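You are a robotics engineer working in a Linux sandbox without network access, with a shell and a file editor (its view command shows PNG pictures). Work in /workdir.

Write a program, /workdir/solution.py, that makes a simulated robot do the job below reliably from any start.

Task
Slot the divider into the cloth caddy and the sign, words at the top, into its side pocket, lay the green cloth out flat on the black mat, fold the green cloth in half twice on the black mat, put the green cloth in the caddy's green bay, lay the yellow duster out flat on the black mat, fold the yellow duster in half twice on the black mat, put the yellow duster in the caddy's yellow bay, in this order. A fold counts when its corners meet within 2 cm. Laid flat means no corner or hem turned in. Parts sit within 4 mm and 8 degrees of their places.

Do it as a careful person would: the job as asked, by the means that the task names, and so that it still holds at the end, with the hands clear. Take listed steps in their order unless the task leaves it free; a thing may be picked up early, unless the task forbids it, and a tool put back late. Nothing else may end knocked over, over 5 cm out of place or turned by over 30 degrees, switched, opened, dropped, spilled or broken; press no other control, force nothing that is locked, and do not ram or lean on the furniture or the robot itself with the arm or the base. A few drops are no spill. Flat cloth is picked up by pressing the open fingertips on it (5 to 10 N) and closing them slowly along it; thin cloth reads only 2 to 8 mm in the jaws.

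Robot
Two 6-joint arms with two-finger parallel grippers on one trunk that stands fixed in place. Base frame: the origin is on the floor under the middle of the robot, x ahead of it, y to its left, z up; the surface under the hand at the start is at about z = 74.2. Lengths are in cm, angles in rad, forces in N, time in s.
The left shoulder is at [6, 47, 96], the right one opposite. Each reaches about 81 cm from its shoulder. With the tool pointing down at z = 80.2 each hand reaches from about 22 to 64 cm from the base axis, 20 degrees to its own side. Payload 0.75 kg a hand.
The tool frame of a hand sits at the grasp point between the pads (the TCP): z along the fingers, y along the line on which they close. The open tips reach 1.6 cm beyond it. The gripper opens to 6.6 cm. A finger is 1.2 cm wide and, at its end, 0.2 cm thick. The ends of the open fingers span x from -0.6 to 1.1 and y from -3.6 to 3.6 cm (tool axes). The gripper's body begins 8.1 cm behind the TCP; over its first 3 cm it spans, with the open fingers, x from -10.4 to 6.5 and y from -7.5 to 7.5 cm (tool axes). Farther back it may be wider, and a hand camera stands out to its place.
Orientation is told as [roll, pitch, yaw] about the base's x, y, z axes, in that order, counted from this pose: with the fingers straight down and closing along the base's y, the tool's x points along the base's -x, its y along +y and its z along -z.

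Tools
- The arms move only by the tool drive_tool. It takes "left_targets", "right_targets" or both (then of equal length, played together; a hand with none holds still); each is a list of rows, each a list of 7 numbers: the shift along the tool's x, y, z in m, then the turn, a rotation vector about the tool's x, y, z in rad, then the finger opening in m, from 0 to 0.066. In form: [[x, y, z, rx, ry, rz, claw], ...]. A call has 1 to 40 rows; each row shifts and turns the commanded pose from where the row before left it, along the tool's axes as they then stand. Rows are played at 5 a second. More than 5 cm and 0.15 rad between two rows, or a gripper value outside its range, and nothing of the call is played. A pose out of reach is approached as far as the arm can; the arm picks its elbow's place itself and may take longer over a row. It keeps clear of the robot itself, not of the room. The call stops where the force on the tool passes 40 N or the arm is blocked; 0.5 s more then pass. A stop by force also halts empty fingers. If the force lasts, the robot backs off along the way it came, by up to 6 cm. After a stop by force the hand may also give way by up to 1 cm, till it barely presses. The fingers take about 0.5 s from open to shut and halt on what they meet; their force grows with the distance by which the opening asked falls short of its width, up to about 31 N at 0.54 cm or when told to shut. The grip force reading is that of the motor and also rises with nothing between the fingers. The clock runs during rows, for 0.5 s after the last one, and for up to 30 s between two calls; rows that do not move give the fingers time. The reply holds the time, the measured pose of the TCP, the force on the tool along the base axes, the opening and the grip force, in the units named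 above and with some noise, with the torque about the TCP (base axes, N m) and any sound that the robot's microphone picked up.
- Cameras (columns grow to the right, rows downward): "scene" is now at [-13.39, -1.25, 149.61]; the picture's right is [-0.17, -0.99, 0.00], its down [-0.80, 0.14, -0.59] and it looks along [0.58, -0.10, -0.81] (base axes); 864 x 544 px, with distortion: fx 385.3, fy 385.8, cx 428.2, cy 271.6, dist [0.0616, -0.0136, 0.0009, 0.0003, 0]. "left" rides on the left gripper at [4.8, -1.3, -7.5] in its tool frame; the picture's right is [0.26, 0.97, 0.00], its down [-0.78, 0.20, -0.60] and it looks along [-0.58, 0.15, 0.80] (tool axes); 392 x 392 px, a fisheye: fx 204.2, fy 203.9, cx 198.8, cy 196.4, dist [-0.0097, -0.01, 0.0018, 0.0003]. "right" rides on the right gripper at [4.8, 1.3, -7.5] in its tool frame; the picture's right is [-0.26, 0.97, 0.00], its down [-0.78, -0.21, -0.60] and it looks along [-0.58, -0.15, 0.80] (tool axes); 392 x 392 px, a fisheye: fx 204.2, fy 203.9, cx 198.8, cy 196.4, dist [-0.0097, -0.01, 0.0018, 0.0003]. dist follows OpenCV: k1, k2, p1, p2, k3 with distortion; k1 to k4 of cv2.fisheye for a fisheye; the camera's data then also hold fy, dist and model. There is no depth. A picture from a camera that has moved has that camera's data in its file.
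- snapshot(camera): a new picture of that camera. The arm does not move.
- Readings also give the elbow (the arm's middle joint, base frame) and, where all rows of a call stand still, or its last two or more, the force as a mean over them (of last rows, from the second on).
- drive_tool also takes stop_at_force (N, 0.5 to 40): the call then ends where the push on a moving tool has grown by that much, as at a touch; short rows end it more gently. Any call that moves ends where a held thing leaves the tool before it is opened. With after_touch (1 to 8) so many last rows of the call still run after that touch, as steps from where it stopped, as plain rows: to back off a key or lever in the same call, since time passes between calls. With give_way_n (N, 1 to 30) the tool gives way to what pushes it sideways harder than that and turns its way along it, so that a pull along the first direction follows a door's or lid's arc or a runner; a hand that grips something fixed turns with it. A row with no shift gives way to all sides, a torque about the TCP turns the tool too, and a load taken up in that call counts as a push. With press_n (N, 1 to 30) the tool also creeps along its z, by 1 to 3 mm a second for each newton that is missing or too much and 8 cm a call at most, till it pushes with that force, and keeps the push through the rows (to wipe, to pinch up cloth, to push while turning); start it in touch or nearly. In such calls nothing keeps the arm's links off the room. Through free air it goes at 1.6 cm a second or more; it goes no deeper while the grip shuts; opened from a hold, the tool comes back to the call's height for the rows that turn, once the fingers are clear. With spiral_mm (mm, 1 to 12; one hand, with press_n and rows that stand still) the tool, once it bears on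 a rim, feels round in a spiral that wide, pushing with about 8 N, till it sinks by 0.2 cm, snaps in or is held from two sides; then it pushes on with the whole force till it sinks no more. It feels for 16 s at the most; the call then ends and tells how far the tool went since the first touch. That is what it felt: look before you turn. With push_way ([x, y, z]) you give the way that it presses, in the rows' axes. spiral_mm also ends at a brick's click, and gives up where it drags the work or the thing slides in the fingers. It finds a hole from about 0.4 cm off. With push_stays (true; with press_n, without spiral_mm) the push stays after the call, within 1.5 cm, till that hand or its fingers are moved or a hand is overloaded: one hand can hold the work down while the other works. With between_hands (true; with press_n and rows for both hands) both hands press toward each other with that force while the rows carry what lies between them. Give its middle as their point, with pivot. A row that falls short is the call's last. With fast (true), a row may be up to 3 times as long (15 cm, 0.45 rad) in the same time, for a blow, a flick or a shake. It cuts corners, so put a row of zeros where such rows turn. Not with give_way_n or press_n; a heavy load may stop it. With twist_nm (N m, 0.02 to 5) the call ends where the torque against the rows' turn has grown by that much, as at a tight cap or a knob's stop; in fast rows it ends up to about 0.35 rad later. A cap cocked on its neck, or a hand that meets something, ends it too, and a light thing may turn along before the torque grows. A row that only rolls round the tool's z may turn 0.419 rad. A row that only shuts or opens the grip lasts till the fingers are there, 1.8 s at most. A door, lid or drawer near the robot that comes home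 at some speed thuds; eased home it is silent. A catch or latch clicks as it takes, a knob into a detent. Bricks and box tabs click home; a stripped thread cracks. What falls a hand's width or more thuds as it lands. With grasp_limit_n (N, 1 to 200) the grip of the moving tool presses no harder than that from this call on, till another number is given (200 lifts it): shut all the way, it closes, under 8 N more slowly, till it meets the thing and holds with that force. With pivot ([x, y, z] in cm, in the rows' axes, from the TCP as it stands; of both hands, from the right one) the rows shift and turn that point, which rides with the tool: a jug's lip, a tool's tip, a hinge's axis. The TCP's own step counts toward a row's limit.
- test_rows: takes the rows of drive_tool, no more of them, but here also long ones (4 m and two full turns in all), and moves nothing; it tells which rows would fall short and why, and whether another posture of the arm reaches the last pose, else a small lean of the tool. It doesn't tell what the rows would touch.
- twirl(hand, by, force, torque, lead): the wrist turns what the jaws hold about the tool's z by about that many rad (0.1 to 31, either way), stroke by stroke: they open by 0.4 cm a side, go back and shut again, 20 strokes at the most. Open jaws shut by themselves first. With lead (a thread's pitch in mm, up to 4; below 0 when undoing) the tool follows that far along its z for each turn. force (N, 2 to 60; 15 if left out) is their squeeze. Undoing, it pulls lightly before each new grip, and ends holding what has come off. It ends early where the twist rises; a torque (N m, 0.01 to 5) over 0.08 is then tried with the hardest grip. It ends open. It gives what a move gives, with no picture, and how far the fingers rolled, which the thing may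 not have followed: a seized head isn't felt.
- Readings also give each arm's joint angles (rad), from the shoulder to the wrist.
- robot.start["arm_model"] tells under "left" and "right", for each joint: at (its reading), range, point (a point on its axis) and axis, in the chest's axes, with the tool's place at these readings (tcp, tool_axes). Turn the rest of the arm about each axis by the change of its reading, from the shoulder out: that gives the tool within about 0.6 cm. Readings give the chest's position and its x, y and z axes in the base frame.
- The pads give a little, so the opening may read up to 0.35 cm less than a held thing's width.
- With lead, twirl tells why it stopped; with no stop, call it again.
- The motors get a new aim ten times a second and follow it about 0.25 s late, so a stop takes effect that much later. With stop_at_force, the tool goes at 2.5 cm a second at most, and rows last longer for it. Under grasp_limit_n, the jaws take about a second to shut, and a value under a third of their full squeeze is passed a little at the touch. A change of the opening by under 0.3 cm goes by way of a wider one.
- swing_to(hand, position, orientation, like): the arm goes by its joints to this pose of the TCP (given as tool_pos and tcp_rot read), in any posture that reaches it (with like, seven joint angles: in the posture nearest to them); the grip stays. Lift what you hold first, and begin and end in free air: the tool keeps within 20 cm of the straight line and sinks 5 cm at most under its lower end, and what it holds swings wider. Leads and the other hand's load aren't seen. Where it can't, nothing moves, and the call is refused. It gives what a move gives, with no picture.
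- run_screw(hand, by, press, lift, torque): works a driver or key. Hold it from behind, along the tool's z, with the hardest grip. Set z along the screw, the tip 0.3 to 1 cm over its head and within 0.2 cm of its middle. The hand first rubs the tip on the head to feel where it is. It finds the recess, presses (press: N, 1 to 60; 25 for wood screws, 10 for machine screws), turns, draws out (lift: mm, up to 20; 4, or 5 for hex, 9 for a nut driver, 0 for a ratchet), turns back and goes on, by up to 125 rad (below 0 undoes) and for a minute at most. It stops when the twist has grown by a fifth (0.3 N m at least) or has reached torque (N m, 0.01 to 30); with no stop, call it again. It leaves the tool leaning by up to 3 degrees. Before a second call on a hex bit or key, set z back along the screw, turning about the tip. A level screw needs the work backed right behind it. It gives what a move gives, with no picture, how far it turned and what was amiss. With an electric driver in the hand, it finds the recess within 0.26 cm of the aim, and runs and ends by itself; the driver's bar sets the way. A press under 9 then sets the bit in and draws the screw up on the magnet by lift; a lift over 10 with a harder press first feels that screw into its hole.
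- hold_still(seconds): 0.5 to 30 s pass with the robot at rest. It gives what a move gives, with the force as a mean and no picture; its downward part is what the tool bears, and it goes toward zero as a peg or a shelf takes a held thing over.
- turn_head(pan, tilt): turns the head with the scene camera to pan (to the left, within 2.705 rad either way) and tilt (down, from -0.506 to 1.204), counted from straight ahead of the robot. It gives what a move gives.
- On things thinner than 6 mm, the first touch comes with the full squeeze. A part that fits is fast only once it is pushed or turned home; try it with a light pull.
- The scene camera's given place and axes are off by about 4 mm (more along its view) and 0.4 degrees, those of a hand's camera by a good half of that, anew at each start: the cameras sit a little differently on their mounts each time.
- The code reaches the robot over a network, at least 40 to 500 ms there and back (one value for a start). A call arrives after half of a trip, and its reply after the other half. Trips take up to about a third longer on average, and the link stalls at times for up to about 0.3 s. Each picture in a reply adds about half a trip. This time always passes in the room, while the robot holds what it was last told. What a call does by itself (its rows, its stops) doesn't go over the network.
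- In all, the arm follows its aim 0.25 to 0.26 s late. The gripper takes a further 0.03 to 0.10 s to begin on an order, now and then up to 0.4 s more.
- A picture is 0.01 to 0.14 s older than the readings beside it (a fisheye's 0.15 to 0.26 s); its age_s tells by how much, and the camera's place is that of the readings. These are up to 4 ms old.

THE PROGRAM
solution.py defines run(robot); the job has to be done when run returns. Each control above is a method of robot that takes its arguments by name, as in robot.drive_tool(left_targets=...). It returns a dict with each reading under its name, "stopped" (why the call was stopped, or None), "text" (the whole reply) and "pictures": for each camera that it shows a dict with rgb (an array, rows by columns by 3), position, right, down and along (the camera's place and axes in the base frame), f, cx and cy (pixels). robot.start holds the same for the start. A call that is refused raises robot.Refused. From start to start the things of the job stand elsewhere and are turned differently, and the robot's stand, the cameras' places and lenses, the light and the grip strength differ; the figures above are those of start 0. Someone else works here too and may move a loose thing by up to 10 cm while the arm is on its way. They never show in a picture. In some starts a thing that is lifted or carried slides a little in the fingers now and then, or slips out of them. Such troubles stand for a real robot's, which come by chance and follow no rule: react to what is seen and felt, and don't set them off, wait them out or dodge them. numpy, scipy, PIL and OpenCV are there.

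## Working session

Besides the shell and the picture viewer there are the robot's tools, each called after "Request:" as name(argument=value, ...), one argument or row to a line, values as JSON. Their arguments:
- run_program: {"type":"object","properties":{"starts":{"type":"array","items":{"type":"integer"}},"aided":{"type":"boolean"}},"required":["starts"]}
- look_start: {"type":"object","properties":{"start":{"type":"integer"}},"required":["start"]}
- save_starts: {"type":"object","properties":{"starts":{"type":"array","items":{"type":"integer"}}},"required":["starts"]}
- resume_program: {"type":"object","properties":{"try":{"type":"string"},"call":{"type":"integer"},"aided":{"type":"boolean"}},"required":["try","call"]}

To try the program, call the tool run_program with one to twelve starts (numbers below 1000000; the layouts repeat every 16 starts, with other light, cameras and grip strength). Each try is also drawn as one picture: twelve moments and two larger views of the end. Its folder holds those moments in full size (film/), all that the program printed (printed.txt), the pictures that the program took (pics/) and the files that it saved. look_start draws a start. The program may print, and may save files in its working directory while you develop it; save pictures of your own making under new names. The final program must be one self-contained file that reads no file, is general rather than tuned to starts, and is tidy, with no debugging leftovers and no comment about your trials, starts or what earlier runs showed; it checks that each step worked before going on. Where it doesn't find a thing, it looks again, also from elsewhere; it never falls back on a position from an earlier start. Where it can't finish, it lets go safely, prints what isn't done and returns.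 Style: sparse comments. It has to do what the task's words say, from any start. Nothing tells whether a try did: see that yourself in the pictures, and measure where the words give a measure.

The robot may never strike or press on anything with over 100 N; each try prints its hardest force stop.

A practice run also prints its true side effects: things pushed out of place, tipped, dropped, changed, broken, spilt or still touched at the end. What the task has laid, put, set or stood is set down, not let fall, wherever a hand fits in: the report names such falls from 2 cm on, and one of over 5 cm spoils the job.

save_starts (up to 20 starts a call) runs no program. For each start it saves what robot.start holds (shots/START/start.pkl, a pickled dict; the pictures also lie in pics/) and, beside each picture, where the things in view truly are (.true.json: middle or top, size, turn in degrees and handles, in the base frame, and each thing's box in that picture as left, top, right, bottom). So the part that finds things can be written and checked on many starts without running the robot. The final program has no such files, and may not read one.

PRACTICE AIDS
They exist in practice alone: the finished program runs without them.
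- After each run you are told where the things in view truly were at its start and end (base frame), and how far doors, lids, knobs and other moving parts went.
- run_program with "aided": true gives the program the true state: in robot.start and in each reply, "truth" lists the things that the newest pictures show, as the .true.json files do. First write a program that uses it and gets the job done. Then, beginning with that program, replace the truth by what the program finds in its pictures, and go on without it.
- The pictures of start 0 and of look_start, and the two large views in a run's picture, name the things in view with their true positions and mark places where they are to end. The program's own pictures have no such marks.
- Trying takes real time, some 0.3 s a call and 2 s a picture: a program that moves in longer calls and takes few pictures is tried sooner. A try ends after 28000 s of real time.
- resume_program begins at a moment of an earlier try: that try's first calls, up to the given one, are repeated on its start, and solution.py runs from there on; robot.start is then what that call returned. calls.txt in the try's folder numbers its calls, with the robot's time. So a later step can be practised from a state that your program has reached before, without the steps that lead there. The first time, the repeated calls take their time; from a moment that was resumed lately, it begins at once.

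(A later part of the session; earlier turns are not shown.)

```bash
cd /workdir; cat src/d_world.py src/e_plates.py
```

```text
MAT_SIZE = (39.0, 37.0)
TRAY_SIZE = (37.64, 18.64, 4.0)
TRAY_FLOOR = 0.2
BAY_OFFSET = {GREEN: -9.6, YELLOW: 9.62}
LABEL_SIZE = (3.96, 10.97)
FINGER = ((1.9, -0.9, 0.9, 0.5), (-2.5, -1.3, 1.5, 2.6), (-3.5, -1.5, 2.3, 4.5), (-6, -2.2, 2.3, 5), (-9, -2.5, 2.0, 5))


class Trouble(Exception):
    pass


def blobs(mask, least):
    """Connected regions of at least so many pixels, largest first."""
    count, labels, stats, _ = cv2.connectedComponentsWithStats(mask.astype(np.uint8), connectivity=4)
    order = 1 + np.argsort(-stats[1:, cv2.CC_STAT_AREA])
    return [labels == k for k in order[:12] if stats[k, cv2.CC_STAT_AREA] >= least]


def disc(radius):
    return cv2.getStructuringElement(cv2.MORPH_ELLIPSE, (2 * int(radius) + 1,) * 2)


def morph(mask, operation, radius):
    return cv2.morphologyEx(mask.astype(np.uint8), operation, disc(radius)) > 0


def finger_mask(view, tool, width):
    mask = np.zeros(view.rgb.shape[:2], np.uint8)
    for side in (-1, 1):
        rings = np.array([[[x, side * (width / 2 + y), z] for x, y in ((x0, -0.15), (x1, -0.15), (x1, y1), (x0, y1))]
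                          for z, x0, x1, y1 in FINGER])
        for a, b in zip(rings, rings[1:]):
            for t in np.arange(4) / 4:
                corners = np.vstack([a + (b - a) * t, a + (b - a) * (t + 0.25)])
                cv2.fillConvexPoly(mask, cv2.convexHull(view.project(tool @ corners).astype(np.int32)), 1)
    rows, columns = np.indices(mask.shape)
    return (mask > 0) | (np.hypot(columns - view.centre[0], rows - view.centre[1]) > view.focal[0]) | (
        rows > view.centre[1] + 0.75 * view.focal[1])


class Plan:
    """A top-down grid over the table."""

    def __init__(self, low, high, step):
        self.low, self.step = np.array(low, float), step
        self.xy = np.stack(np.meshgrid(*(np.arange(a, b, step) for a, b in zip(low, high)), indexing="ij"), -1)

    def classes(self, view, z):
        pixels = view.project(at(self.xy, z)).astype(np.float32)
        return cv2.remap(view.classes, pixels, None, cv2.INTER_NEAREST, borderMode=cv2.BORDER_CONSTANT)

    def cell(self, xy):
        return (np.asarray(xy)[..., :2] - self.low) / self.step

    def value(self, grid, xy, outside=0.0):
        return sample(grid.astype(np.float32), self.cell(xy)[..., ::-1], outside)

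    def fill(self, polygon):
        mask = np.zeros(self.xy.shape[:2], np.uint8)
        cv2.fillPoly(mask, [np.round(self.cell(polygon)[:, ::-1] * 8).astype(np.int32)], 1, shift=3)
        return mask > 0

    def distance(self, mask):
        return cv2.distanceTransform((~mask).astype(np.uint8), cv2.DIST_L2, 5) * self.step


def rectangle(pose, size, margin=0.0):
    return (pose @ at(np.array([[-1, -1], [1, -1], [1, 1], [-1, 1]]) * (np.array(size[:2]) / 2 + margin), 0.0))[:, :2]


def planar(pose, x):
    return pose.twisted(np.r_[x[0], x[1], 0, 0, 0, x[2]])


def mat_edges():
    return Edges.rectangle(np.zeros(3), MAT_SIZE, DARK, TABLE, 0.7)


def caddy_edges(eye):
    labels = [Edges.rectangle([x, 0, 0.26], LABEL_SIZE, colour, WHITE, 0.5) for colour, x in BAY_OFFSET.items()]
    return Edges(Edges.silhouette(np.array([0, 0, 1.82]), TRAY_SIZE, eye, WHITE, TABLE | DARK, 0.6, foot=0.05), *labels)


class World:
    """Cameras and the things that stay: table, mat and caddy."""

    def __init__(self, rig):
        self.rig, self.robot = rig, rig.robot
        self.plan = Plan((12, -85), (92, 85), 0.25)
        self.balance = {}
        self.head_error = np.zeros(6)
        self.mat = self.caddy = self.table = None

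    def view(self, camera):
        view = View(self.robot.snapshot(camera=camera)["pictures"][camera])
        colour = table_colour(view.rgb)
        self.balance[camera] = self.balance.get(camera, TABLE_COLOUR) if colour is None else colour
        view.balance = self.balance[camera]
        view.classes = classify(view.rgb, view.balance)
        return view

    def overview(self):
        view = self.view("scene")
        view.pos, view.axes = view.pos + self.head_error[:3], turn(self.head_error[3:]) @ view.axes
        return view

    def landmarks(self, eye):
        return Edges(mat_edges().moved(self.mat.pos, self.mat.axes),
                     caddy_edges(self.caddy.inverse() @ eye).moved(self.caddy.pos, self.caddy.axes))

    def survey(self):
        for pan, tilt in ((0.0, 0.9), (0.0, 1.05), (0.3, 0.85), (-0.3, 0.85)):
            self.rig.note(self.robot.turn_head(pan=pan, tilt=tilt))
            if self.find_fixtures(self.view("scene")):
                return
        raise Trouble("the mat and the caddy were not found")

    def find_fixtures(self, view):
        plan = self.plan
        classes = plan.classes(view, SURFACE)
        blue = blobs(morph(classes == TABLE, cv2.MORPH_OPEN, 2), 1500)
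        if not blue:
            return False
        top = cv2.boxPoints(cv2.minAreaRect(plan.xy[np.any(blue, 0)].astype(np.float32)))
        self.table = plan.fill(top)
        dark = blobs(morph(morph(self.table & (classes == DARK), cv2.MORPH_CLOSE, 2), cv2.MORPH_OPEN, 4), 9000)
        caddy = self.spot_caddy(view)
        if not dark or caddy is None:
            return False
        centre, _, degrees = cv2.minAreaRect(plan.xy[dark[0]].astype(np.float32))
        mat = level(centre, SURFACE, caddy.yaw + wrap(np.radians(degrees) - caddy.yaw, np.pi / 2))
        x, fitted, _ = fit_edges(view, lambda x: mat_edges(), lambda x: lambda p: view.project(planar(mat, x) @ p),
                                 np.zeros(3), [1, 1, 0.05], (8, 4, 2))
        mat, own = planar(mat, x), (mat_edges(), caddy_edges(caddy.inverse() @ view.pos))

        def projector(x):
            # the caddy's points are told from the mat's by their height
            return lambda p: view.project(np.where(p[:, 2:] < -50, planar(mat, x[6:9]) @ (p + 100 * UP), planar(caddy, x[9:]) @ p),
                                          view.pos + x[:3], turn(x[3:6]) @ view.axes)

        both = Edges(own[0].moved(-100 * UP, np.eye(3)), own[1])
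        x, fitted, _ = fit_edges(view, lambda x: both, projector, np.zeros(12),
                                 np.r_[[0.8] * 3, [0.012] * 3, [3, 3, 0.1] * 2], (4, 3, 2, 2))
        self.head_error, self.mat, self.caddy = x[:6], planar(mat, x[6:9]), planar(caddy, x[9:])
        return fitted > 0.5 * len(both.points)

    def spot_caddy(self, view):
        plan = self.plan
        white = blobs(morph(self.table & (plan.classes(view, SURFACE + 2) == WHITE), cv2.MORPH_OPEN, 1), 3000)
        classes = plan.classes(view, SURFACE + TRAY_FLOOR)
        for region in white:
            inside = plan.fill(cv2.convexHull(plan.xy[region].astype(np.float32))[:, 0])
            labels = [blobs(inside & (classes == colour), 200) for colour in (GREEN, YELLOW)]
            if all(labels):
                green, yellow = (plan.xy[found[0]].mean(0) for found in labels)
                return level((green + yellow) / 2, SURFACE, angle_of(yellow - green))
        return None

    def track_caddy(self, view):
        """Follows the caddy in an overview, in case it was moved."""
        edges = caddy_edges(self.caddy.inverse() @ view.pos)
        best = None
        for guess in (self.caddy, self.spot_caddy(view)):
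            if guess is not None:
                x, fitted, _ = fit_edges(view, lambda x: edges, lambda x: lambda p: view.project(planar(guess, x) @ p),
                                         np.zeros(3), [2, 2, 0.1], (8, 4, 2, 2))
                if best is None or fitted > best[0] + 10:
                    best = fitted, planar(guess, x)
        change = self.caddy.twist_to(best[1])
        if best[0] > 70 and (norm(change[:3]) > 0.25 or abs(change[5]) > 0.012):
            self.caddy = best[1]

    def close_up(self, arm, rough=False, learn=True):
        """A picture from a hand, placed by the mat and the caddy where they show."""
        view = self.view(arm.name)
        view.classes[finger_mask(view, arm.read, arm.width)] = 0
        mount = arm.read.inverse() @ Pose(view.pos, view.axes)
        basis = arm.error_basis(arm.read)
        expected = basis @ arm.offsets

        def camera(x):
            return arm.read.twisted(x) @ mount

        def projector(x):
            lens = camera(x)
            return lambda p: view.project(p, lens.pos, lens.axes)

        edges = self.landmarks(camera(expected).pos)
        spread, reaches = ([1.5] * 3 + [0.12] * 3, (32, 20, 12, 6, 3, 2, 2)) if rough else ([1.0] * 3 + [0.04] * 3, (9, 5, 3, 2, 2))
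        x, view.fitted, covariance = fit_edges(view, lambda x: edges, projector, expected, spread, reaches)
        view.surprise = x - expected
        plausible = rough or (norm(view.surprise[:3]) < 1.0 and norm(view.surprise[3:]) < 0.05)
        if view.fitted < (90 if rough else 40) or not plausible:
            x, view.fitted = expected, 0
        elif learn and view.fitted >= 90:
            arm.learn(x, covariance / 12)
        lens = camera(x)
        view.pos, view.axes = lens.pos, lens.axes
        view.tool = arm.pose.twisted(x - basis @ arm.offsets)
        return view

    def calibrate(self):
        rig, mat = self.rig, self.mat.pos
        for arm in rig.arms:
            inward = -arm.side * np.pi / 2
            stations = [(mat[0] - 12, 12, 21, 0.6, 0.15), (mat[0] - 12, 13, 14, 1.0, 0.0), (mat[0] + 4, 19, 15, 0.9, 0.3),
                        (mat[0] - 9, 6, 15, 0.55, 0.4), (mat[0] - 10, 16, 16, 0.15, 0.0)]
            seen = 0
            for x, aside, height, facing, lean in stations:
                pose = Pose([x, mat[1] + arm.side * aside, SURFACE + height], hand_axes(facing * inward, lean), OPEN)
                while not arm.reaches(pose, slack=0.5):
                    pose = pose.shifted(unit(at(arm.shoulder - pose.pos, 0.0)))
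                rig.move({arm: pose}, rest=1)
                seen += self.close_up(arm, rough=seen < 3).fitted > 0
            rig.park(arm)
            if seen < 2:
                raise Trouble(f"the {arm.name} hand's camera did not find the mat")


class Plate:
    """A rigid slab; its frame is centred, with x along its width, y through it and z up."""

    def __init__(self, name, size, colour, seat, mouth, holds):
        self.name, self.size, self.colour = name, np.array(size), colour
        self.seat, self.mouth, self.holds = seat, mouth, holds
        self.corners = np.array([[x, y, z] for x in (-1, 1) for y in (-1, 1) for z in (-1, 1)]) * self.size / 2
        self.pose = None

    def edges(self, pose, eye, step=0.4):
        return Edges.silhouette(np.zeros(3), self.size, pose.inverse() @ eye, self.colour, ANY ^ self.colour, step)

    def distance(self, points, pose=None):
        return box_distance(points, self.pose if pose is None else pose, self.size)

    def outline(self, view, pose):
        mask = np.zeros(view.classes.shape, np.uint8)
        pixels = view.project(pose @ self.edges(pose, view.pos, 0.6).points)
        cv2.fillConvexPoly(mask, cv2.convexHull(np.round(np.clip(pixels, -2000, 2000) * 8).astype(np.int32)), 1, shift=3)
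        return mask > 0

    def refine(self, view, pose, freedom, spread, reaches):
        """Fits the outline with the pose free to move by the twists in freedom."""
        def placed(x):
            return pose.twisted(x @ freedom)

        x, fitted, _ = fit_edges(view, lambda x: self.edges(placed(x), view.pos),
                                 lambda x: lambda p: view.project(placed(x) @ p), np.zeros(len(spread)), spread, reaches)
        return placed(x), fitted

    def match(self, view, pose, mask, known):
        drawn = self.outline(view, pose) & known
        return (drawn & mask).sum() / max((drawn | mask).sum(), 1)


def box_distance(points, pose, size):
    beyond = np.abs(pose.inverse() @ points) - np.asarray(size) / 2
    return float((np.linalg.norm(np.maximum(beyond, 0), axis=-1) + np.minimum(beyond.max(-1), 0)).min())


ON_TABLE = np.eye(6)[[0, 1, 5]]
STANDING, ON_SIDE, LYING = np.eye(3), turn([0, np.pi / 2, 0]), turn([np.pi / 2, 0, 0])


class Fitter:
    """Puts the divider and the sign in their places."""

    def __init__(self, world):
        self.world, self.rig = world, world.rig
        self.divider = Plate("divider", (17.8, 1.2, 5.0), RED, level((0, 0), 2.7, np.pi / 2), 3.8, (-3.2, -4.2, -5.2))
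        self.sign = Plate("sign", (5.0, 1.2, 7.0), WHITE, level((0, -10.32), 3.7, 0.0), 2.8, (0.0, -0.8))
        self.plates = (self.divider, self.sign)

    def find(self, plate, view):
        """The plate at rest on the table, or None."""
        world = self.world
        mask = view.classes == plate.colour
        if plate.colour == WHITE:
            tray = world.caddy @ Pose([0, -1, 1.8])
            mask &= ~Plate("caddy", np.add(TRAY_SIZE, (1.5, 3.5, 0.5)), WHITE, None, 0, ()).outline(view, tray)
            mask = morph(morph(mask, cv2.MORPH_OPEN, 1), cv2.MORPH_CLOSE, 2)
        hiding = RED | GREEN | YELLOW if plate.colour == WHITE else WHITE | GREEN | YELLOW
        best = 0.55, None
        for blob in blobs(mask, 40):
            middle = view.on_plane(np.argwhere(blob)[:, ::-1].mean(0), SURFACE + 2.5)
            if world.plan.value(world.table, middle) < 0.5 or blob.sum() > 150 * (view.focal[0] / norm(middle - view.pos)) ** 2:
                continue
            if plate.colour == RED:
                blob = mask & (ndi.distance_transform_edt(~blob) < 7 * view.focal[0] / norm(middle - view.pos))
            known = blob | ((view.classes > 0) & ((view.classes & hiding) == 0))
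            pixels = np.argwhere(blob)[:, ::-1]
            for rest in (STANDING, LYING, ON_SIDE)[:3 if plate is self.sign else 2]:
                z = SURFACE + np.abs(rest[2] @ plate.size) / 2
                spots = view.on_plane(pixels[::max(1, len(pixels) // 300)], z)
                centre = cv2.minAreaRect(spots[:, :2].astype(np.float32))[0]
                guesses = [Pose(at(centre, z), turn(UP * yaw) @ rest) for yaw in np.arange(0, np.pi, np.pi / 18)]
                if plate.pose is not None and abs(abs(plate.pose.axes[2] @ rest[2]) - 1) < 0.01:
                    guesses.append(plate.pose)
                guesses.sort(key=lambda g: -plate.match(view, g, blob, known))
                for guess in guesses[:3]:
                    pose, _ = plate.refine(view, guess, ON_TABLE, [3, 3, 0.3], (12, 6, 3, 2))
                    score = plate.match(view, pose, blob, known) + 0.03 * (rest is STANDING)
                    if score > best[0]:
                        best = score, pose
        return best[1]

    def look(self):
        view = self.world.overview()
        self.world.track_caddy(view)
        for plate in self.plates:
            plate.pose = self.seated(plate, view) or self.find(plate, view)
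        self.cloths = self.world.plan.classes(view, SURFACE + 1) & (GREEN | YELLOW) > 0
        self.cloths &= ~self.world.plan.fill(rectangle(self.world.caddy, TRAY_SIZE, 2))

    def seated(self, plate, view):
        """The plate's pose if it stands at or just above its seat."""
        seat = self.world.caddy @ plate.seat
        for rise in (0.0, 1.5, 3.0):
            pose, _ = plate.refine(view, seat.raised(rise), np.eye(6), [0.15, 0.15, 2, 0.1, 0.1, 0.02], (5, 3, 2))
            drawn = plate.outline(view, pose)
            if (view.classes[drawn] == plate.colour).mean() > 0.8:
                return pose
        return None

    def clearance(self, arm, pose, plate):
        points = pose @ arm.body(pose.grip)
        gaps = [other.distance(points) for other in self.plates if other is not plate and other.pose is not None]
        return min(gaps + [box_distance(points, self.world.caddy @ Pose([0, -1, 1.8]), np.add(TRAY_SIZE, (0, 2, 0)))])

    def grasps(self, arm, plate, pose):
        """Ways of taking a standing plate by its top edge, the best first."""
        found = []
        top = pose.pos[2] + np.abs(pose.axes[2] @ plate.size) / 2
        for yaw in angle_of(left_of(pose.axes[:, 1])) + np.array([0, np.pi]):
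            outward = np.sign(left_of(heading(yaw)) @ heading(arm.bearing(pose.pos)))
            for hold, lean, cant in product(plate.holds, np.arange(0, 0.65, 0.1), (0, 0.1, 0.2, 0.3, 0.4)):
                axes = hand_axes(yaw, lean, cant * outward)
                grasp = Pose(at(pose.pos[:2] + hold * heading(yaw), top - 0.7), axes, 3.6)
                if arm.reaches(grasp, slack=0.4) and arm.reaches(grasp.raised(5), slack=0.1):
                    gap = min(self.clearance(arm, grasp.raised(z), plate) for z in (0, 2, 4))
                    if gap > 0.3:
                        cost = lean + 3 * cant + 0.15 * abs(hold) + 0.3 * abs(arm.roll(grasp)) + max(1.5 - gap, 0)
                        found.append((cost, grasp))
        return [grasp for _, grasp in sorted(found, key=lambda f: f[0])]

    def approach(self, arm, pose):
        here = arm.goal
        height = max(pose.pos[2], SURFACE + 14)
        path = [pose]
        if norm((here.pos - pose.pos)[:2]) > 4:
            over = pose.raised(height - pose.pos[2])
            while not arm.reaches(over) and norm(over.pos - pose.pos) < 20:
                over = over.shifted(unit(at(arm.shoulder - pose.pos, 0.0)))
            path = [here.raised(max(height - here.pos[2], 0))] * int(here.pos[2] < height - 1) + [over, pose]
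        self.rig.move({arm: path})

    def pick(self, arm, plate):
        """Takes the plate and lifts it a little; gives its pose in the hand, or None."""
        rig = self.rig
        for _ in range(3):
            grasps = self.grasps(arm, plate, plate.pose)
            if not grasps:
                return None
            self.approach(arm, grasps[0].raised(5))
            rig.settle(arm)
            view = self.world.close_up(arm)
            expected, plate.pose = plate.pose, self.find(plate, view)
            if plate.pose is None or abs(plate.pose.axes[2, 1]) > 0.5:
                return None
            if norm(plate.pose.pos - expected.pos) < 1.0 and abs(plate.pose.axes[:, 1] @ expected.axes[:, 1]) > 0.99:
                break
        grasps = self.grasps(arm, plate, plate.pose)
        if not grasps:
            return None
        grasp = grasps[0].twisted(view.tool.twist_to(arm.pose))
        rig.move({arm: [grasp.raised(4), grasp]}, 8)
        rig.settle(arm, within=0.15)
        rig.grip({arm: 1.9})
        rig.grip({arm: 0.0}, 4, rest=2)
        if not self.holding(arm):
            rig.grip({arm: 3.6})
            rig.move({arm: arm.goal.raised(5)})
            return None
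        held = arm.pose.inverse() @ plate.pose
        # the pads square the plate up
        square = turn(np.cross(held.axes[:, 1], [0, np.sign(held.axes[1, 1]), 0]))
        held = Pose(square @ held.pos * [1, 0, 1], square @ held.axes)
        rig.move({arm: arm.goal.raised(1.5)}, 6)
        return self.in_hand(arm, plate, held)[0]

    def holding(self, arm):
        return 0.6 < arm.width < 1.6

    def in_hand(self, arm, plate, held):
        """The plate's pose in the hand as the hand's camera shows it, and that picture."""
        if not self.holding(arm):
            return None, None
        view = self.world.close_up(arm, learn=False)
        freedom = np.kron(np.eye(2), view.tool.axes.T)
        pose = view.tool @ held
        freedom[3:, :3] = np.cross(view.tool.axes.T, pose.pos - view.tool.pos)
        pose, fitted = plate.refine(view, pose, freedom, [1.5, 0.3, 1.5, 0.03, 0.3, 0.03], (24, 16, 8, 4, 2, 2))
        return view.tool.inverse() @ pose, view

    def upright(self, arm, held, pose):
        """Tool pose that puts the held plate at pose, whichever face is to the front."""
        poses = [(pose @ Pose(np.zeros(3), turn(UP * half)) @ held.inverse()).opened(0.0) for half in (0, np.pi)]
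        return min(poses, key=lambda p: abs(arm.roll(p)) + 3 * max(-arm.slack(p), 0))

    def carry(self, arm, plate, held, target):
        """Lifts the plate over what is in its way and brings it above target."""
        here = arm.goal
        bottom = lambda tool: (tool @ held @ plate.corners)[:, 2].min()
        height = SURFACE + (8.2 if plate is self.divider else 6.5)
        up = here.raised(max(height - bottom(here), 0))
        while not arm.reaches(up) and norm(up.pos - here.pos) < 14:
            up = up.shifted(0.5 * unit(at(arm.shoulder - here.pos, 0.0)))
        return self.rig.move({arm: [up, target.raised(max(height - bottom(target), 0)), target]}, (10, 15, 8))

    def insert(self, plate, held):
        rig, arm, world = self.rig, self.rig.right, self.world
        seat = world.caddy @ plate.seat
        depth = plate.mouth - TRAY_FLOOR
        beside = seat.shifted(world.caddy.axes @ [0, -5 * (plate is self.sign), depth + 2.2])
        self.carry(arm, plate, held, self.upright(arm, held, beside))
        for attempt in range(5):
            held, view = self.in_hand(arm, plate, held)
            if held is None:
                return False
            rig.move({arm: self.upright(arm, held, seat.raised(depth + 1.6))}, 6)
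            view = world.close_up(arm, learn=False)
            target = self.upright(arm, held, seat).twisted(view.tool.twist_to(arm.pose))
            rig.move({arm: target.raised(depth + 0.7)}, 3)
            rig.settle(arm, within=0.08, angle=0.007, rounds=6, weights=(1, 1, 0.2))
            P('   miss',arm.pose.twist_to(target.raised(depth+.7))*[1,1,1,57,57,57])
            rig.move({arm: target.raised(depth - 1.2)}, 2.5, stop_at_force=7)
            P('   down',arm.pose.twist_to(target)*[1,1,1,57,57,57],depth,rig.reply['stopped'],arm.force)
            if arm.pose.pos[2] - target.pos[2] > depth - 0.7:
                rig.press({arm: [arm.aim] * 4}, 5)
            if arm.pose.pos[2] - target.pos[2] > depth - 0.7:
                rig.press({arm: [arm.aim] * 5}, 8, spiral_mm=5)
                P('   spiral',arm.pose.twist_to(target)*[1,1,1,57,57,57],rig.reply['text'].split('\n')[-2:])
            if 0.15 < arm.pose.pos[2] - target.pos[2] < depth - 0.7:
                rig.press({arm: [arm.aim] * 12}, 7)
                P('   press',arm.pose.twist_to(target)*[1,1,1,57,57,57],arm.force)
            if arm.pose.pos[2] - target.pos[2] < 0.6:
                rig.grip({arm: 2.6}, 4)
                rig.move({arm: arm.goal.raised(7)}, 10)
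                return True
            rig.move({arm: [arm.goal.raised(target.pos[2] + depth + 2.2 - arm.goal.pos[2]), self.upright(arm, held, beside)]}, 6)
        return False

    def hand_across(self, plate):
        """The left hand stands the plate where the right one can take it."""
        rig, arm, world = self.rig, self.rig.left, self.world
        held = self.pick(arm, plate)
        if held is not None:
            free = world.plan.distance(self.cloths)
            places = []
            for x in np.arange(-13, 8, 2.5):
                for y in np.arange(-9, 10, 3.0):
                    for yaw in np.radians([70, 90, 110]):
                        place = world.mat @ level((x, y), plate.size[2] / 2, yaw)
                        tool = self.upright(arm, held, place)
                        line = place @ np.outer(np.linspace(-0.5, 0.5, 9), [plate.size[0], 0, 0])
                        gaps = [p.distance(line) for p in self.plates if p is not plate and p.pose is not None]
                        gap = min(gaps + [world.plan.value(free, line).min(), 2 * self.clearance(arm, tool.opened(3.6), plate)])
                        if gap > 2 and arm.reaches(tool, tool.raised(6)):
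                            places.append((norm(place.pos - rig.right.shoulder) + 2 * max(6 - gap, 0), place, tool))
            places = (p for p in sorted(places, key=lambda p: p[0]) if self.grasps(rig.right, plate, p[1]))
            _, place, tool = next(places, (0, plate.pose, self.upright(arm, held, plate.pose)))
            self.carry(arm, plate, held, tool.raised(2))
            held = self.in_hand(arm, plate, held)[0]
            if held is not None:
                self.set_down(arm, self.upright(arm, held, place))
        rig.park(arm)

    def set_down(self, arm, tool):
        rig = self.rig
        rig.move({arm: tool.raised(1.2)}, 6)
        rig.settle(arm)
        rig.move({arm: tool.raised(-0.7)}, 2.5, stop_at_force=6)
        rig.grip({arm: 3.2}, 3)
        rig.move({arm: arm.goal.raised(5)}, 8)

    def place(self, plate):
        rig = self.rig
        for _ in range(6):
            self.look()
            P(plate.name, None if plate.pose is None else (plate.pose.pos, np.degrees(plate.pose.yaw), plate.pose.axes[2]))
            if plate.pose is None:
                continue
            if norm(plate.pose.pos - (self.world.caddy @ plate.seat).pos) < 0.5:
                return
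            if not self.grasps(rig.right, plate, plate.pose):
                self.hand_across(plate)
                continue
            held = self.pick(rig.right, plate)
            if held is not None:
                self.insert(plate, held)
            rig.park()
        raise Trouble(f"the {plate.name} is not in its place")
```

```bash
cd /workdir; cat src/f_outline.py src/g_hands.py src/h_spread.py; cat dev/dbg.py
```

```text
class Corner:
    """A convex point of an outline, with the directions of the edges that leave it."""

    def __init__(self, outline, index):
        self.index = index
        lines, bend = [], 0.0
        for way in (1, -1):
            points = outline.stretch(index + 3 * way, index + 15 * way)
            middle = points.mean(0)
            _, spread, axes = np.linalg.svd(points - middle)
            lines.append((middle, axes[0] * np.sign(axes[0] @ (points[-1] - points[0]))))
            bend += spread[1] / np.sqrt(len(points))
        (a, self.ahead), (b, self.behind) = lines
        self.angle = float(np.arccos(np.clip(self.ahead @ self.behind, -1, 1)))
        self.xy = outline.points[index]
        meet = a + self.ahead * np.linalg.lstsq(np.c_[self.ahead, -self.behind], b - a, rcond=None)[0][0]
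        blunt = norm(meet - self.xy)
        if blunt < 0.8:
            self.xy = meet
        self.quality = float(np.exp(-((self.angle - np.pi / 2) / 0.4) ** 2 - (blunt / 0.9) ** 2 - (bend / 0.25) ** 2))


class Outline:
    """A cloth seen from above; its points run anticlockwise, a grid step apart."""

    def __init__(self, plan, mask):
        self.plan, self.mask = plan, mask
        self.area = mask.sum() * plan.step ** 2
        self.centre = plan.xy[mask].mean(0)
        self.field = plan.distance(~mask) - plan.distance(mask)
        rim = max(cv2.findContours(mask.astype(np.uint8), cv2.RETR_EXTERNAL, cv2.CHAIN_APPROX_NONE)[0], key=len)
        points = ndi.gaussian_filter1d(plan.low + rim[:, 0, ::-1] * plan.step, 1.0, axis=0, mode="wrap")
        if cv2.contourArea(points.astype(np.float32), True) < 0:
            points = points[::-1]
        points = np.vstack([points, points[:1]])
        way = np.r_[0, np.cumsum(np.linalg.norm(np.diff(points, axis=0), axis=1))]
        self.points = np.stack([np.interp(np.arange(0, way[-1], plan.step), way, p) for p in points.T], 1)
        into, onward = self.points - np.roll(self.points, 8, 0), np.roll(self.points, -8, 0) - self.points
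        turning = wrap(np.arctan2(onward[:, 1], onward[:, 0]) - np.arctan2(into[:, 1], into[:, 0]))
        peaks = (turning == ndi.maximum_filter1d(turning, 15, mode="wrap")) & (turning > 0.45)
        self.corners = [Corner(self, int(k)) for k in np.flatnonzero(peaks)]

    def stretch(self, first, last):
        way = 1 if last >= first else -1
        return self.points[np.arange(first, last + way, way) % len(self.points)]

    def between(self, a, b):
        return self.stretch(a.index, a.index + (b.index - a.index) % len(self.points))

    def inside(self, xy):
        """Distance from the rim, negative outside."""
        return self.plan.value(self.field, xy, -9.0)

    def rim(self, xy, inward):
        """Where a line coming inward past xy first meets the cloth."""
        line = xy + np.outer(np.arange(-3.5, 4, 0.1), inward)
        depth = self.inside(line)
        enters = np.flatnonzero((depth[:-1] <= 0) & (depth[1:] > 0))
        return line[enters[0]] + 0.05 * inward if len(enters) else None


def cloth_share(view, colour):
    """For each pixel, how much of it the cloth covers; NaN where the fingers hide the view."""
    rgb = view.rgb.astype(np.float32) * (TABLE_COLOUR / view.balance).astype(np.float32)
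    rough = view.classes == colour
    core, rest = morph(rough, cv2.MORPH_ERODE, 1), ~morph(rough, cv2.MORPH_DILATE, 1) & (view.classes > 0)

    def nearby(where):
        weight = cv2.GaussianBlur(where.astype(np.float32), (0, 0), 1.5)[..., None]
        return cv2.GaussianBlur(rgb * where[..., None], (0, 0), 1.5) / np.maximum(weight, 1e-4), weight[..., 0] > 0.01

    (cloth, has_cloth), (ground, has_ground) = nearby(core), nearby(rest)
    share = ((rgb - ground) * (cloth - ground)).sum(-1) / np.maximum(((cloth - ground) ** 2).sum(-1), 1)
    share = np.where(has_cloth & has_ground & ~core & ~rest, np.clip(share, 0, 1), rough)
    return np.where(view.classes > 0, share, np.nan).astype(np.float32)


BITE = 2.7
PINCH_OPENING = 4.5
HOVER = 5.0


class Pinch:
    """One fingertip on the cloth and the other beside its edge, at the point rim of that edge."""

    def __init__(self, arm, rim, inward, along, pose, cost):
        self.arm, self.rim, self.inward, self.along, self.pose, self.cost = arm, rim, inward, along, pose, cost
        self.body = pose @ arm.body(pose.grip)

    def shift(self, by):
        self.rim, self.pose = self.rim + by, self.pose.shifted(at(by, 0.0))


def gap(a, b):
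    return float(np.sqrt(((a[:, None] - b[None]) ** 2).sum(-1).min()))


class Hands:
    """Seeing, pinching and letting go of cloth."""

    def __init__(self, world):
        self.world, self.rig = world, world.rig
        self.held = {}

    def seen(self, view, colour, plan, z=SURFACE + 0.15):
        return sample(cloth_share(view, colour), view.project(at(plan.xy, z)), np.nan)

    def outline(self, colour, z=SURFACE + 0.15):
        """The cloth outside the caddy, or None."""
        world, plan = self.world, self.world.plan
        view = world.overview()
        mask = (self.seen(view, colour, plan, z) > 0.45) & ~plan.fill(rectangle(world.caddy, TRAY_SIZE))
        for blob in blobs(morph(mask, cv2.MORPH_CLOSE, 1), 900):
            if world.table[blob].mean() > 0.5:
                return Outline(plan, ndi.binary_fill_holes(blob))
        return None

    def room(self, points):
        """Clearance of a hand from the caddy, from what stands in it and from the wall."""
        world = self.world
        tray = box_distance(points, world.caddy @ Pose([0, 0, 1.8]), TRAY_SIZE)
        fitted = box_distance(points, world.caddy @ Pose([0, -1, 3.6]), (5.5, 20.5, 7.6))
        return min(tray, fitted, world.mat.pos[0] + 30 - points[:, 0].max())

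    def pinches(self, arm, outline, point, along, inward, offsets=(1.5, 2.2, 3.0, 4.0, 5.0), skews=(0, 0.2, -0.2, 0.4, -0.4),
                bite=BITE, opening=PINCH_OPENING):
        """Ways of pinching the edge that leaves point in the direction along, the best first."""
        found = []
        for skew in skews:
            across = heading(angle_of(inward) + skew)
            for offset in offsets:
                rim = outline.rim(point + offset * along, across)
                if rim is not None and outline.inside(rim + bite * across) > 1.0:
                    break
            else:
                continue
            tip = at(rim + (bite - opening / 2) * across, SURFACE)
            for flip in (0, np.pi):
                yaw, count = angle_of(along) + skew + flip, 0
                for lean in (0.1, 0.0, 0.2, -0.1, 0.3, -0.2, 0.4, -0.3, 0.5, -0.4, 0.6, -0.5):
                    pose = tips_at(tip, hand_axes(yaw, lean), opening)
                    if count < 4 and arm.reaches(pose.raised(-0.7), pose, slack=0.4) and arm.reaches(pose.raised(HOVER + 1)):
                        cost = abs(lean - 0.05) + 2 * abs(skew) + 0.3 * abs(offset - offsets[0]) + 0.1 * flip + 0.1 * abs(arm.roll(pose))
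                        pinch = Pinch(arm, rim, across, heading(yaw - flip), pose, cost)
                        if self.room(pinch.body) > 0.8:
                            found.append(pinch)
                            count += 1
        other = self.rig.other(arm)
        if other in self.held:
            body = other.goal @ other.body(0.0)
            found = [p for p in found if gap(p.body, body) > 3.5]
        return sorted(found, key=lambda p: p.cost)

    def at_corner(self, arm, outline, corner, ahead, **options):
        along = corner.ahead if ahead else corner.behind
        return self.pinches(arm, outline, corner.xy, along, left_of(along) * (1 if ahead else -1), **options)

    @staticmethod
    def together(first, second):
        pairs = sorted(product(first[:12], second[:12]), key=lambda p: p[0].cost + p[1].cost)
        return next((list(p) for p in pairs if gap(p[0].body, p[1].body) > 3.0), None)

    def hover(self, poses, height=SURFACE + 12):
        """Brings hands to poses by a way above the things on the table."""
        paths = {}
        for arm, pose in poses.items():
            here = arm.goal
            far = norm((here.pos - pose.pos)[:2]) > 3 or abs(wrap(here.facing - pose.facing)) > 0.5
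            ends = [p.raised(far * max(height - p.tip[2], 0)) for p in (here.opened(arm.aim.grip), pose)]
            paths[arm] = [p if arm.reaches(p) else arm.reaching(p.tip, p.facing, grip=p.grip) for p in ends] + [pose]
        self.rig.move(paths, 24, rest=1)

    def aim(self, pinch, outline, colour):
        """Corrects a pinch by the hand's picture; False if the cloth is not there any more."""
        arm = pinch.arm
        view = self.world.close_up(arm, learn=False)
        patch = Plan(pinch.rim - 5.5, pinch.rim + 5.5, 0.25)
        share = self.seen(view, colour, patch)
        known = np.isfinite(share) & (np.linalg.norm(patch.xy - pinch.rim, axis=-1) < 5.5)
        if known.sum() < 200:
            return True
        shifts = np.array(list(product(np.arange(-2.4, 2.5, 0.15), repeat=2)))
        expected = np.clip(0.5 + 3 * outline.inside(patch.xy[known] - shifts[:, None]), 0, 1)
        misfit = np.abs(expected - share[known]).mean(1) + 0.008 * (shifts ** 2).sum(1)
        shift = shifts[misfit.argmin()]
        P('   aim',arm.name,shift,round(misfit.min(),3),known.sum()); DBG_aim(view,pinch,outline,shift)
        pinch.shift(shift)
        pinch.pose = pinch.pose.twisted(view.tool.twist_to(arm.pose) * [1, 1, 0, 0, 0, 0])
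        return misfit.min() < 0.2 and norm(shift) < 2.3

    def take(self, pinches, outline, colour):
        """Makes the pinches; True if all of them hold."""
        rig, arms = self.rig, [p.arm for p in pinches]
        self.hover({p.arm: p.pose.raised(HOVER) for p in pinches})
        if not all([self.aim(p, outline, colour) for p in pinches]):
            return False
        rig.move({p.arm: p.pose.raised(1.3) for p in pinches}, 10, rest=1)
        rig.settle(*arms, within=0.2, rounds=2, weights=(1, 1, 0.4))
        rig.move({p.arm: p.pose.raised(-0.4) for p in pinches}, 4)
        self.close(arms)
        for p in pinches:
            P('   pinched',p.arm.name,p.arm.width,p.arm.pose.tip-p.pose.tip,p.arm.force,ROBOT[0].time)
            self.held[p.arm] = p
        rig.move({arm: arm.pose.raised(2.5, 0.0) for arm in arms}, 8)
        return self.still_held()

    def close(self, arms, force=6):
        rows = {}
        for arm in arms:
            grips = np.r_[[arm.aim.grip] * 2, np.linspace(arm.aim.grip, 0, 10)[1:], 0, 0]
            rows[arm] = [arm.aim.shifted(arm.aim.axes[:, 0] * 0.012 * (k % 2), g) for k, g in enumerate(grips)]
        self.rig.press(rows, force)

    def still_held(self):
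        lost = [arm for arm in self.held if arm.width < 0.06]
        for arm in lost:
            del self.held[arm]
        return not lost

    def let_go(self, *arms):
        """Lowers the fingertips to the surface, opens them and lifts them away."""
        rig = self.rig
        if arms:
            rig.move({arm: arm.goal.raised(SURFACE + 0.5 - arm.goal.tip[2]) for arm in arms}, 8)
            rig.move({arm: [arm.goal.raised(0.1, 4.5), arm.goal.raised(6, 4.5)] for arm in arms}, 10, grip_speed=5)
        for arm in arms:
            self.held.pop(arm, None)

    def stand_by(self):
        """Takes the free hands out of the head's view of the mat."""
        poses = {}
        for arm in self.rig.arms:
            pose = tips_at(np.array([self.world.mat.pos[0] - 11, arm.side * 36, SURFACE + 19]), hand_axes(-arm.side * 1.0), PINCH_OPENING)
            if arm not in self.held and norm(arm.goal.pos - pose.pos) > 3:
                poses[arm] = pose
        if poses:
            self.hover(poses)


class Spreader:
    """Opens a cloth out: what trails when it is drawn over the mat is always one of its corners or hems."""

    def __init__(self, hands, colour, side):
        self.hands, self.world, self.rig = hands, hands.world, hands.rig
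        self.colour, self.side = colour, side
        mat = self.world.mat.pos
        self.near = mat[0] - MAT_SIZE[0] / 2 + 1.5
        spare = (MAT_SIZE[1] - side) / 2 - 1.5
        self.middle = mat[1] + np.clip(-mat[1], -spare, spare)

    def look(self):
        self.hands.stand_by()
        outline = self.hands.outline(self.colour)
        DBG_look(self,outline)
        return outline

    def square(self, outline):
        """The four corners, anticlockwise from the near right one, if the cloth lies flat."""
        corners = sorted(outline.corners, key=lambda c: -c.quality)[:4]
        if len(corners) < 4 or corners[3].quality < 0.2 or outline.area < 0.93 * self.side ** 2:
            return None
        corners.sort(key=lambda c: angle_of(c.xy - outline.centre))
        for a, b in zip(corners, corners[1:] + corners[:1]):
            if abs(norm(a.xy - b.xy) - self.side + 0.3) > 1.3 or self.bulge(outline, a, b) > 1.3:
                return None
        return corners

    @staticmethod
    def bulge(outline, a, b):
        return np.abs((outline.between(a, b) - a.xy) @ left_of(unit(b.xy - a.xy))).max()

    def hems(self, outline):
        """Pairs of corners that seem to be the ends of one hem, the likeliest first."""
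        found = []
        for a, b in product(outline.corners, repeat=2):
            length = norm(a.xy - b.xy) / self.side
            if 0.72 < length < 1.07 and len(outline.between(a, b)) * outline.plan.step < 1.25 * length * self.side:
                trailing = left_of(unit(b.xy - a.xy))[0]
                score = a.quality + b.quality + 0.3 * trailing - 3 * max(0.97 - length, 0) - 0.15 * self.bulge(outline, a, b)
                if trailing > -0.5 or not self.hands.held:
                    found.append((score, a, b))
        return sorted(found, key=lambda f: -f[0])

    def hem_pinches(self, outline, a, b):
        hands, rig = self.hands, self.rig
        held, hands.held = hands.held, {}
        left, right = (a, b) if a.xy[1] > b.xy[1] else (b, a)
        pair = hands.together(hands.at_corner(rig.left, outline, left, left is a), hands.at_corner(rig.right, outline, right, right is a))
        hands.held = held
        return pair

    def tip_pinch(self, arm, outline, depth, partner=None):
        """A pinch at the corner that lies farthest by the measure depth."""
        farthest = max(depth(c.xy) for c in outline.corners)
        found = []
        for corner in outline.corners:
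            cost = 0.4 * (farthest - depth(corner.xy)) - corner.quality + self.rng.uniform(0, 0.3)
            for ahead in (True, False) if cost < 2 else ():
                for pinch in self.hands.at_corner(arm, outline, corner, ahead)[:1]:
                    towards = 0 if partner is None else pinch.along @ unit(partner - pinch.rim)
                    found.append((cost + 0.5 * pinch.cost - 0.5 * towards, pinch))
        return min(found, key=lambda f: f[0])[1] if found else None

    rng = np.random.default_rng(0)

    def trail(self, arm):
        """One hand lets the cloth hang free and draws it out along the table."""
        here, x = arm.goal, self.near + 5.5
        first = max(self.world.mat.pos[1] - 12, -12)
        top = self.side * 1.41
        tips = [at(here.tip + 0.15 * (np.array([x, first, 0]) - here.tip), SURFACE + 16),
                at(here.tip + 0.5 * (np.array([x, first, 0]) - here.tip), SURFACE + top - 5)]
        tips += [np.array([x, first + y, SURFACE + z]) for y, z in ((0, top), (14, top - 14), (28, 12), (38, 4), (44, 2))]
        path = [arm.reaching(tips[0], here.facing)] + [arm.reaching(tip, min(arm.bearing(tip), -0.9), 0.15) for tip in tips[1:]]
        self.rig.move({arm: path[:3]}, 20, rest=4)
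        DBG_hang(self)
        self.rig.move({arm: path[3:]}, 20)
        return self.hands.still_held()

    def pair(self, middle, span, angle=np.pi / 2, facings=(-np.pi / 2, np.pi / 2), leans=(0.15, 0.15)):
        reach = at(heading(angle), 0.0) * span / 2
        extra = max(24 - span, 0) * 0.045
        return [arm.reaching(middle + arm.side * reach, facing, lean + extra, grip=0.0)
                for arm, facing, lean in zip(self.rig.arms, facings, leans)]

    def go(self, pairs, speed, **options):
        return self.rig.move(dict(zip(self.rig.arms, zip(*pairs))), speed, **options)

    def span(self):
        return norm(self.rig.left.pose.tip - self.rig.right.pose.tip)

    def spread(self):
        """Both hands let the cloth hang free, pull it taut and draw it onto the mat."""
        rig, hands = self.rig, self.hands
        a, b = rig.left.goal.tip, rig.right.goal.tip
        span, angle = norm(a - b) - 0.3, angle_of(a - b)
        hang = np.array([self.near - 2.5, self.middle, SURFACE + self.side + 3])
        facings = np.array([arm.goal.facing for arm in rig.arms])
        # each hand turns its edge of the cloth towards the other hand
        turns = np.array([wrap(-arm.side * np.pi / 2 - angle_of(hands.held[arm].along)) for arm in rig.arms])
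        for k, arm in enumerate(rig.arms):
            end = wrap(facings[k] + turns[k] - arm.bearing(hang))
            turns[k] = end - wrap(facings[k] - arm.bearing(arm.goal.pos)) + arm.bearing(hang) - arm.bearing(arm.goal.pos)
        ends = facings + turns
        leans = [0.15 * np.cos(e + arm.side * np.pi / 2) for arm, e in zip(rig.arms, ends)]
        start = (a + b) / 2
        pairs = [self.pair(at(start + (hang - start) * share, start[2] + (hang[2] - start[2]) * rise), span,
                           angle + (np.pi / 2 - angle) * share, facings + turns * share, leans)
                 for share, rise in ((0.08, 0.25), (0.3, 0.55), (0.55, 0.8), (0.8, 0.95), (1, 1))]
        self.go(pairs, 20)
        while hands.still_held() and span < 1.41 * self.side - 2:
            span += 2.0
            self.go([self.pair(hang, span, facings=ends, leans=leans)], 8, rest=1)
            P('   span',span,self.span(),rig.left.force,rig.right.force)
            if span - self.span() > 0.8:
                break
        DBG_hang(self)
        if len(hands.held) < 2:
            return None
        span = self.span() - 0.7
        drop = np.interp(span, [self.side - 2, 1.41 * self.side - 5], [self.side - BITE, 0.71 * self.side])
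        end = self.near + self.side - BITE
        way = [(hang[0], drop + 2), (hang[0] + 0.33 * drop, 0.65 * drop), (hang[0] + 0.68 * drop, 0.32 * drop), (end - 4, 3.5), (end, 1.2)]
        pairs = [self.pair(np.array([x, self.middle, SURFACE + z]), span, facings=ends, leans=leans) for x, z in way]
        self.go(pairs[:1], 12, rest=2)
        self.go(pairs[1:], (24, 24, 20, 10))
        return span if hands.still_held() else None

    def lay_flat(self):
        hands, rig = self.hands, self.rig
        for _ in range(14):
            outline = self.look()
            held = list(hands.held)
            if not held and self.square(outline):
                return outline
            pinches = None
            if outline.area > 0.5 * self.side ** 2 and len(held) != 1:
                for score, a, b in self.hems(outline)[:2]:
                    P('   hem',round(score,2),a.xy,b.xy)
                    pinches = pinches or (self.hem_pinches(outline, a, b) if score > 0.3 else None)
            if pinches:
                hands.let_go(*held)
                if hands.take(pinches, outline, self.colour):
                    self.spread()
                hands.let_go(*hands.held)
                continue
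            if len(held) == 2:
                hands.let_go(held[0])
                keeper, depth = held[1], lambda xy: -xy[0]
            elif held:
                keeper, depth = held[0], lambda xy: norm(xy - held[0].goal.tip[:2])
            if held:
                pinch = self.tip_pinch(rig.other(keeper), outline, depth, keeper.goal.tip[:2])
                if pinch is None:
                    hands.let_go(keeper)
                elif hands.take([pinch], outline, self.colour) and self.spread() is None:
                    hands.let_go(*hands.held)
            else:
                pinch = self.tip_pinch(rig.left, outline, lambda xy: 0.0)
                if pinch and hands.take([pinch], outline, self.colour):
                    self.trail(rig.left)
        raise Trouble("not flat")


import pickle, time, os, json
np.set_printoptions(precision=2, suppress=True, linewidth=170, legacy='1.25')
def P(*a):
    with open('log.txt','a') as f: print(*a, file=f)
class _Counting:
    def __init__(self,robot): self._r=robot; self.n=0; self.truth={}; self.start=robot.start; self.Refused=robot.Refused; self.time=robot.start.get('time',0)
    def __getattr__(self,name):
        f=getattr(self._r,name)
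        def g(**k):
            self.n+=1
            r=f(**k)
            self.time=r.get('time',self.time)
            for t in r.get('truth') or []: self.truth[t['name']]=t
            return r
        return g
ROBOT=[None]; VERBOSE=False
def guarded(fn):
    def run(robot):
        import traceback
        ROBOT[0]=_Counting(robot)
        try: fn(ROBOT[0])
        except Exception: P(traceback.format_exc()); print('CRASH')
    return run
class _Pk(pickle.Pickler):
    def persistent_id(self,o):
        if isinstance(o,type) and globals().get(o.__name__) is o: return 'C'+o.__name__
        if o is ROBOT[0]: return 'R'
class _Un(pickle.Unpickler):
    def persistent_load(self,p): return ROBOT[0] if p=='R' else globals()[p[1:]]
def checkpoint(w,tag=''):
    n=ROBOT[0].n
    w.rig.reply={k:v for k,v in w.rig.reply.items() if k!='pictures'}
    with open(f'ck{n}.pkl','wb') as f: _Pk(f).dump((w,n,ROBOT[0].truth))
    if tag: P('CHECKPOINT',n,tag,'t',ROBOT[0].time)
def restore():
    run,n=open('/workdir/dev/resume.txt').read().split()
    w,n,ROBOT[0].truth=_Un(open(f'/workdir/runs/{run}/ck{n}.pkl','rb')).load()
    ROBOT[0].n=n
    return w
def T(name):
    t=ROBOT[0].truth.get({GREEN:'green cloth',YELLOW:'yellow duster'}.get(name,name))
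    return t
def corners(name):
    t=T(name); return None if t is None else np.array(t['own_corners'])
_cu=World.close_up
def close_up(self,arm,*a,**k):
    v=_cu(self,arm,*a,**k); VERBOSE and P('   close_up',ROBOT[0].n,arm.name,v.fitted,v.surprise[:3],np.degrees(v.surprise[3:])); return v
World.close_up=close_up
_k=[0]
def save(name,im):
    _k[0]+=1; cv2.imwrite(f'd{ROBOT[0].n:03d}_{_k[0]:02d}_{name}.png',np.ascontiguousarray(im[:,:,::-1]))
def dots(im,px,c=(255,0,255),r=1):
    for q in np.reshape(px,(-1,2)):
        if abs(q).max()<5000: cv2.circle(im,(int(round(q[0])),int(round(q[1]))),r,c,-1)
    return im
_play=Rig.play
def play(self,paths,*a,**k):
    r=_play(self,paths,*a,**k)
    x=[l for l in self.reply['text'].split('\n') if not l.startswith(('left_','right_','chest','head','time')) and 'joints allow' not in l and "row's line" not in l]
    if x: P('   !',ROBOT[0].n,self.reply['time'],x)
    return r
Rig.play=play
if 'Fitter' in globals():
    _ih=Fitter.in_hand
    def in_hand(self,arm,plate,held):
        h,v=_ih(self,arm,plate,held)
        if h is not None:
            P('   in_hand',h.pos,held.twist_to(h)*[1,1,1,57,57,57],arm.width)
            pose=v.tool@h; save('held',dots(v.rgb.copy(),v.project(pose@plate.edges(pose,v.pos).points)))
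        else: P('   LOST',arm.width)
        return h,v
    Fitter.in_hand=in_hand
WALL=time.time()
_ov=World.overview
def overview(self):
    self.last=_ov(self); return self.last
World.overview=overview
def my_corners(w,c):
    t=T(c); m=T('black mat')
    if t is None or m is None: return None
    return np.array(t['own_corners'])+at(w.mat.pos[:2]-np.array(m['top'])[:2],0.0)
def DBG_look(sp,o,tag='look'):
    w=sp.world; v=w.last; t=T(sp.colour)
    P('LOOK',ROBOT[0].n,'t',ROBOT[0].time,'wall',round(time.time()-WALL),'held',[a.name for a in sp.hands.held],'area',o and round(o.area/sp.side**2,2),t and (t['lies_open'],t['own_corners']))
    if o is None: return
    P('    ',[(tuple(np.round(q.xy,1).tolist()),round(np.degrees(q.angle)),round(q.quality,2)) for q in o.corners])
    sub=Plan(o.centre-23,o.centre+23,46/320); im=sample(v.rgb,v.project(at(sub.xy,SURFACE))).copy()
    for q in o.corners: cv2.circle(im,tuple(int(x) for x in sub.cell(q.xy)[::-1]),int(3+6*q.quality),(255,0,0),1)
    c=my_corners(w,sp.colour)
    if c is not None: dots(im,sub.cell(c)[:,::-1],r=2)
    save(tag,im[::-1,::-1])
    w.last=None; checkpoint(sp)
def DBG_hang(sp):
    if os.path.exists('/workdir/dev/hang'):
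        v=sp.world.overview(); save('hang',v.rgb[40:400,250:610][::1,::1])
def DBG_aim(view,pinch,o,shift):
    im=view.rgb.copy(); dots(im,view.project(at(o.points[::2]+shift,SURFACE+.15)),r=0)
    p=pinch.pose.shifted(at(shift,0.)); dots(im,view.project(p@np.array([[0,s*p.grip/2,TIP] for s in (-1,1)])),(255,0,0),3)
    save('aim',im[:320,36:356])
```

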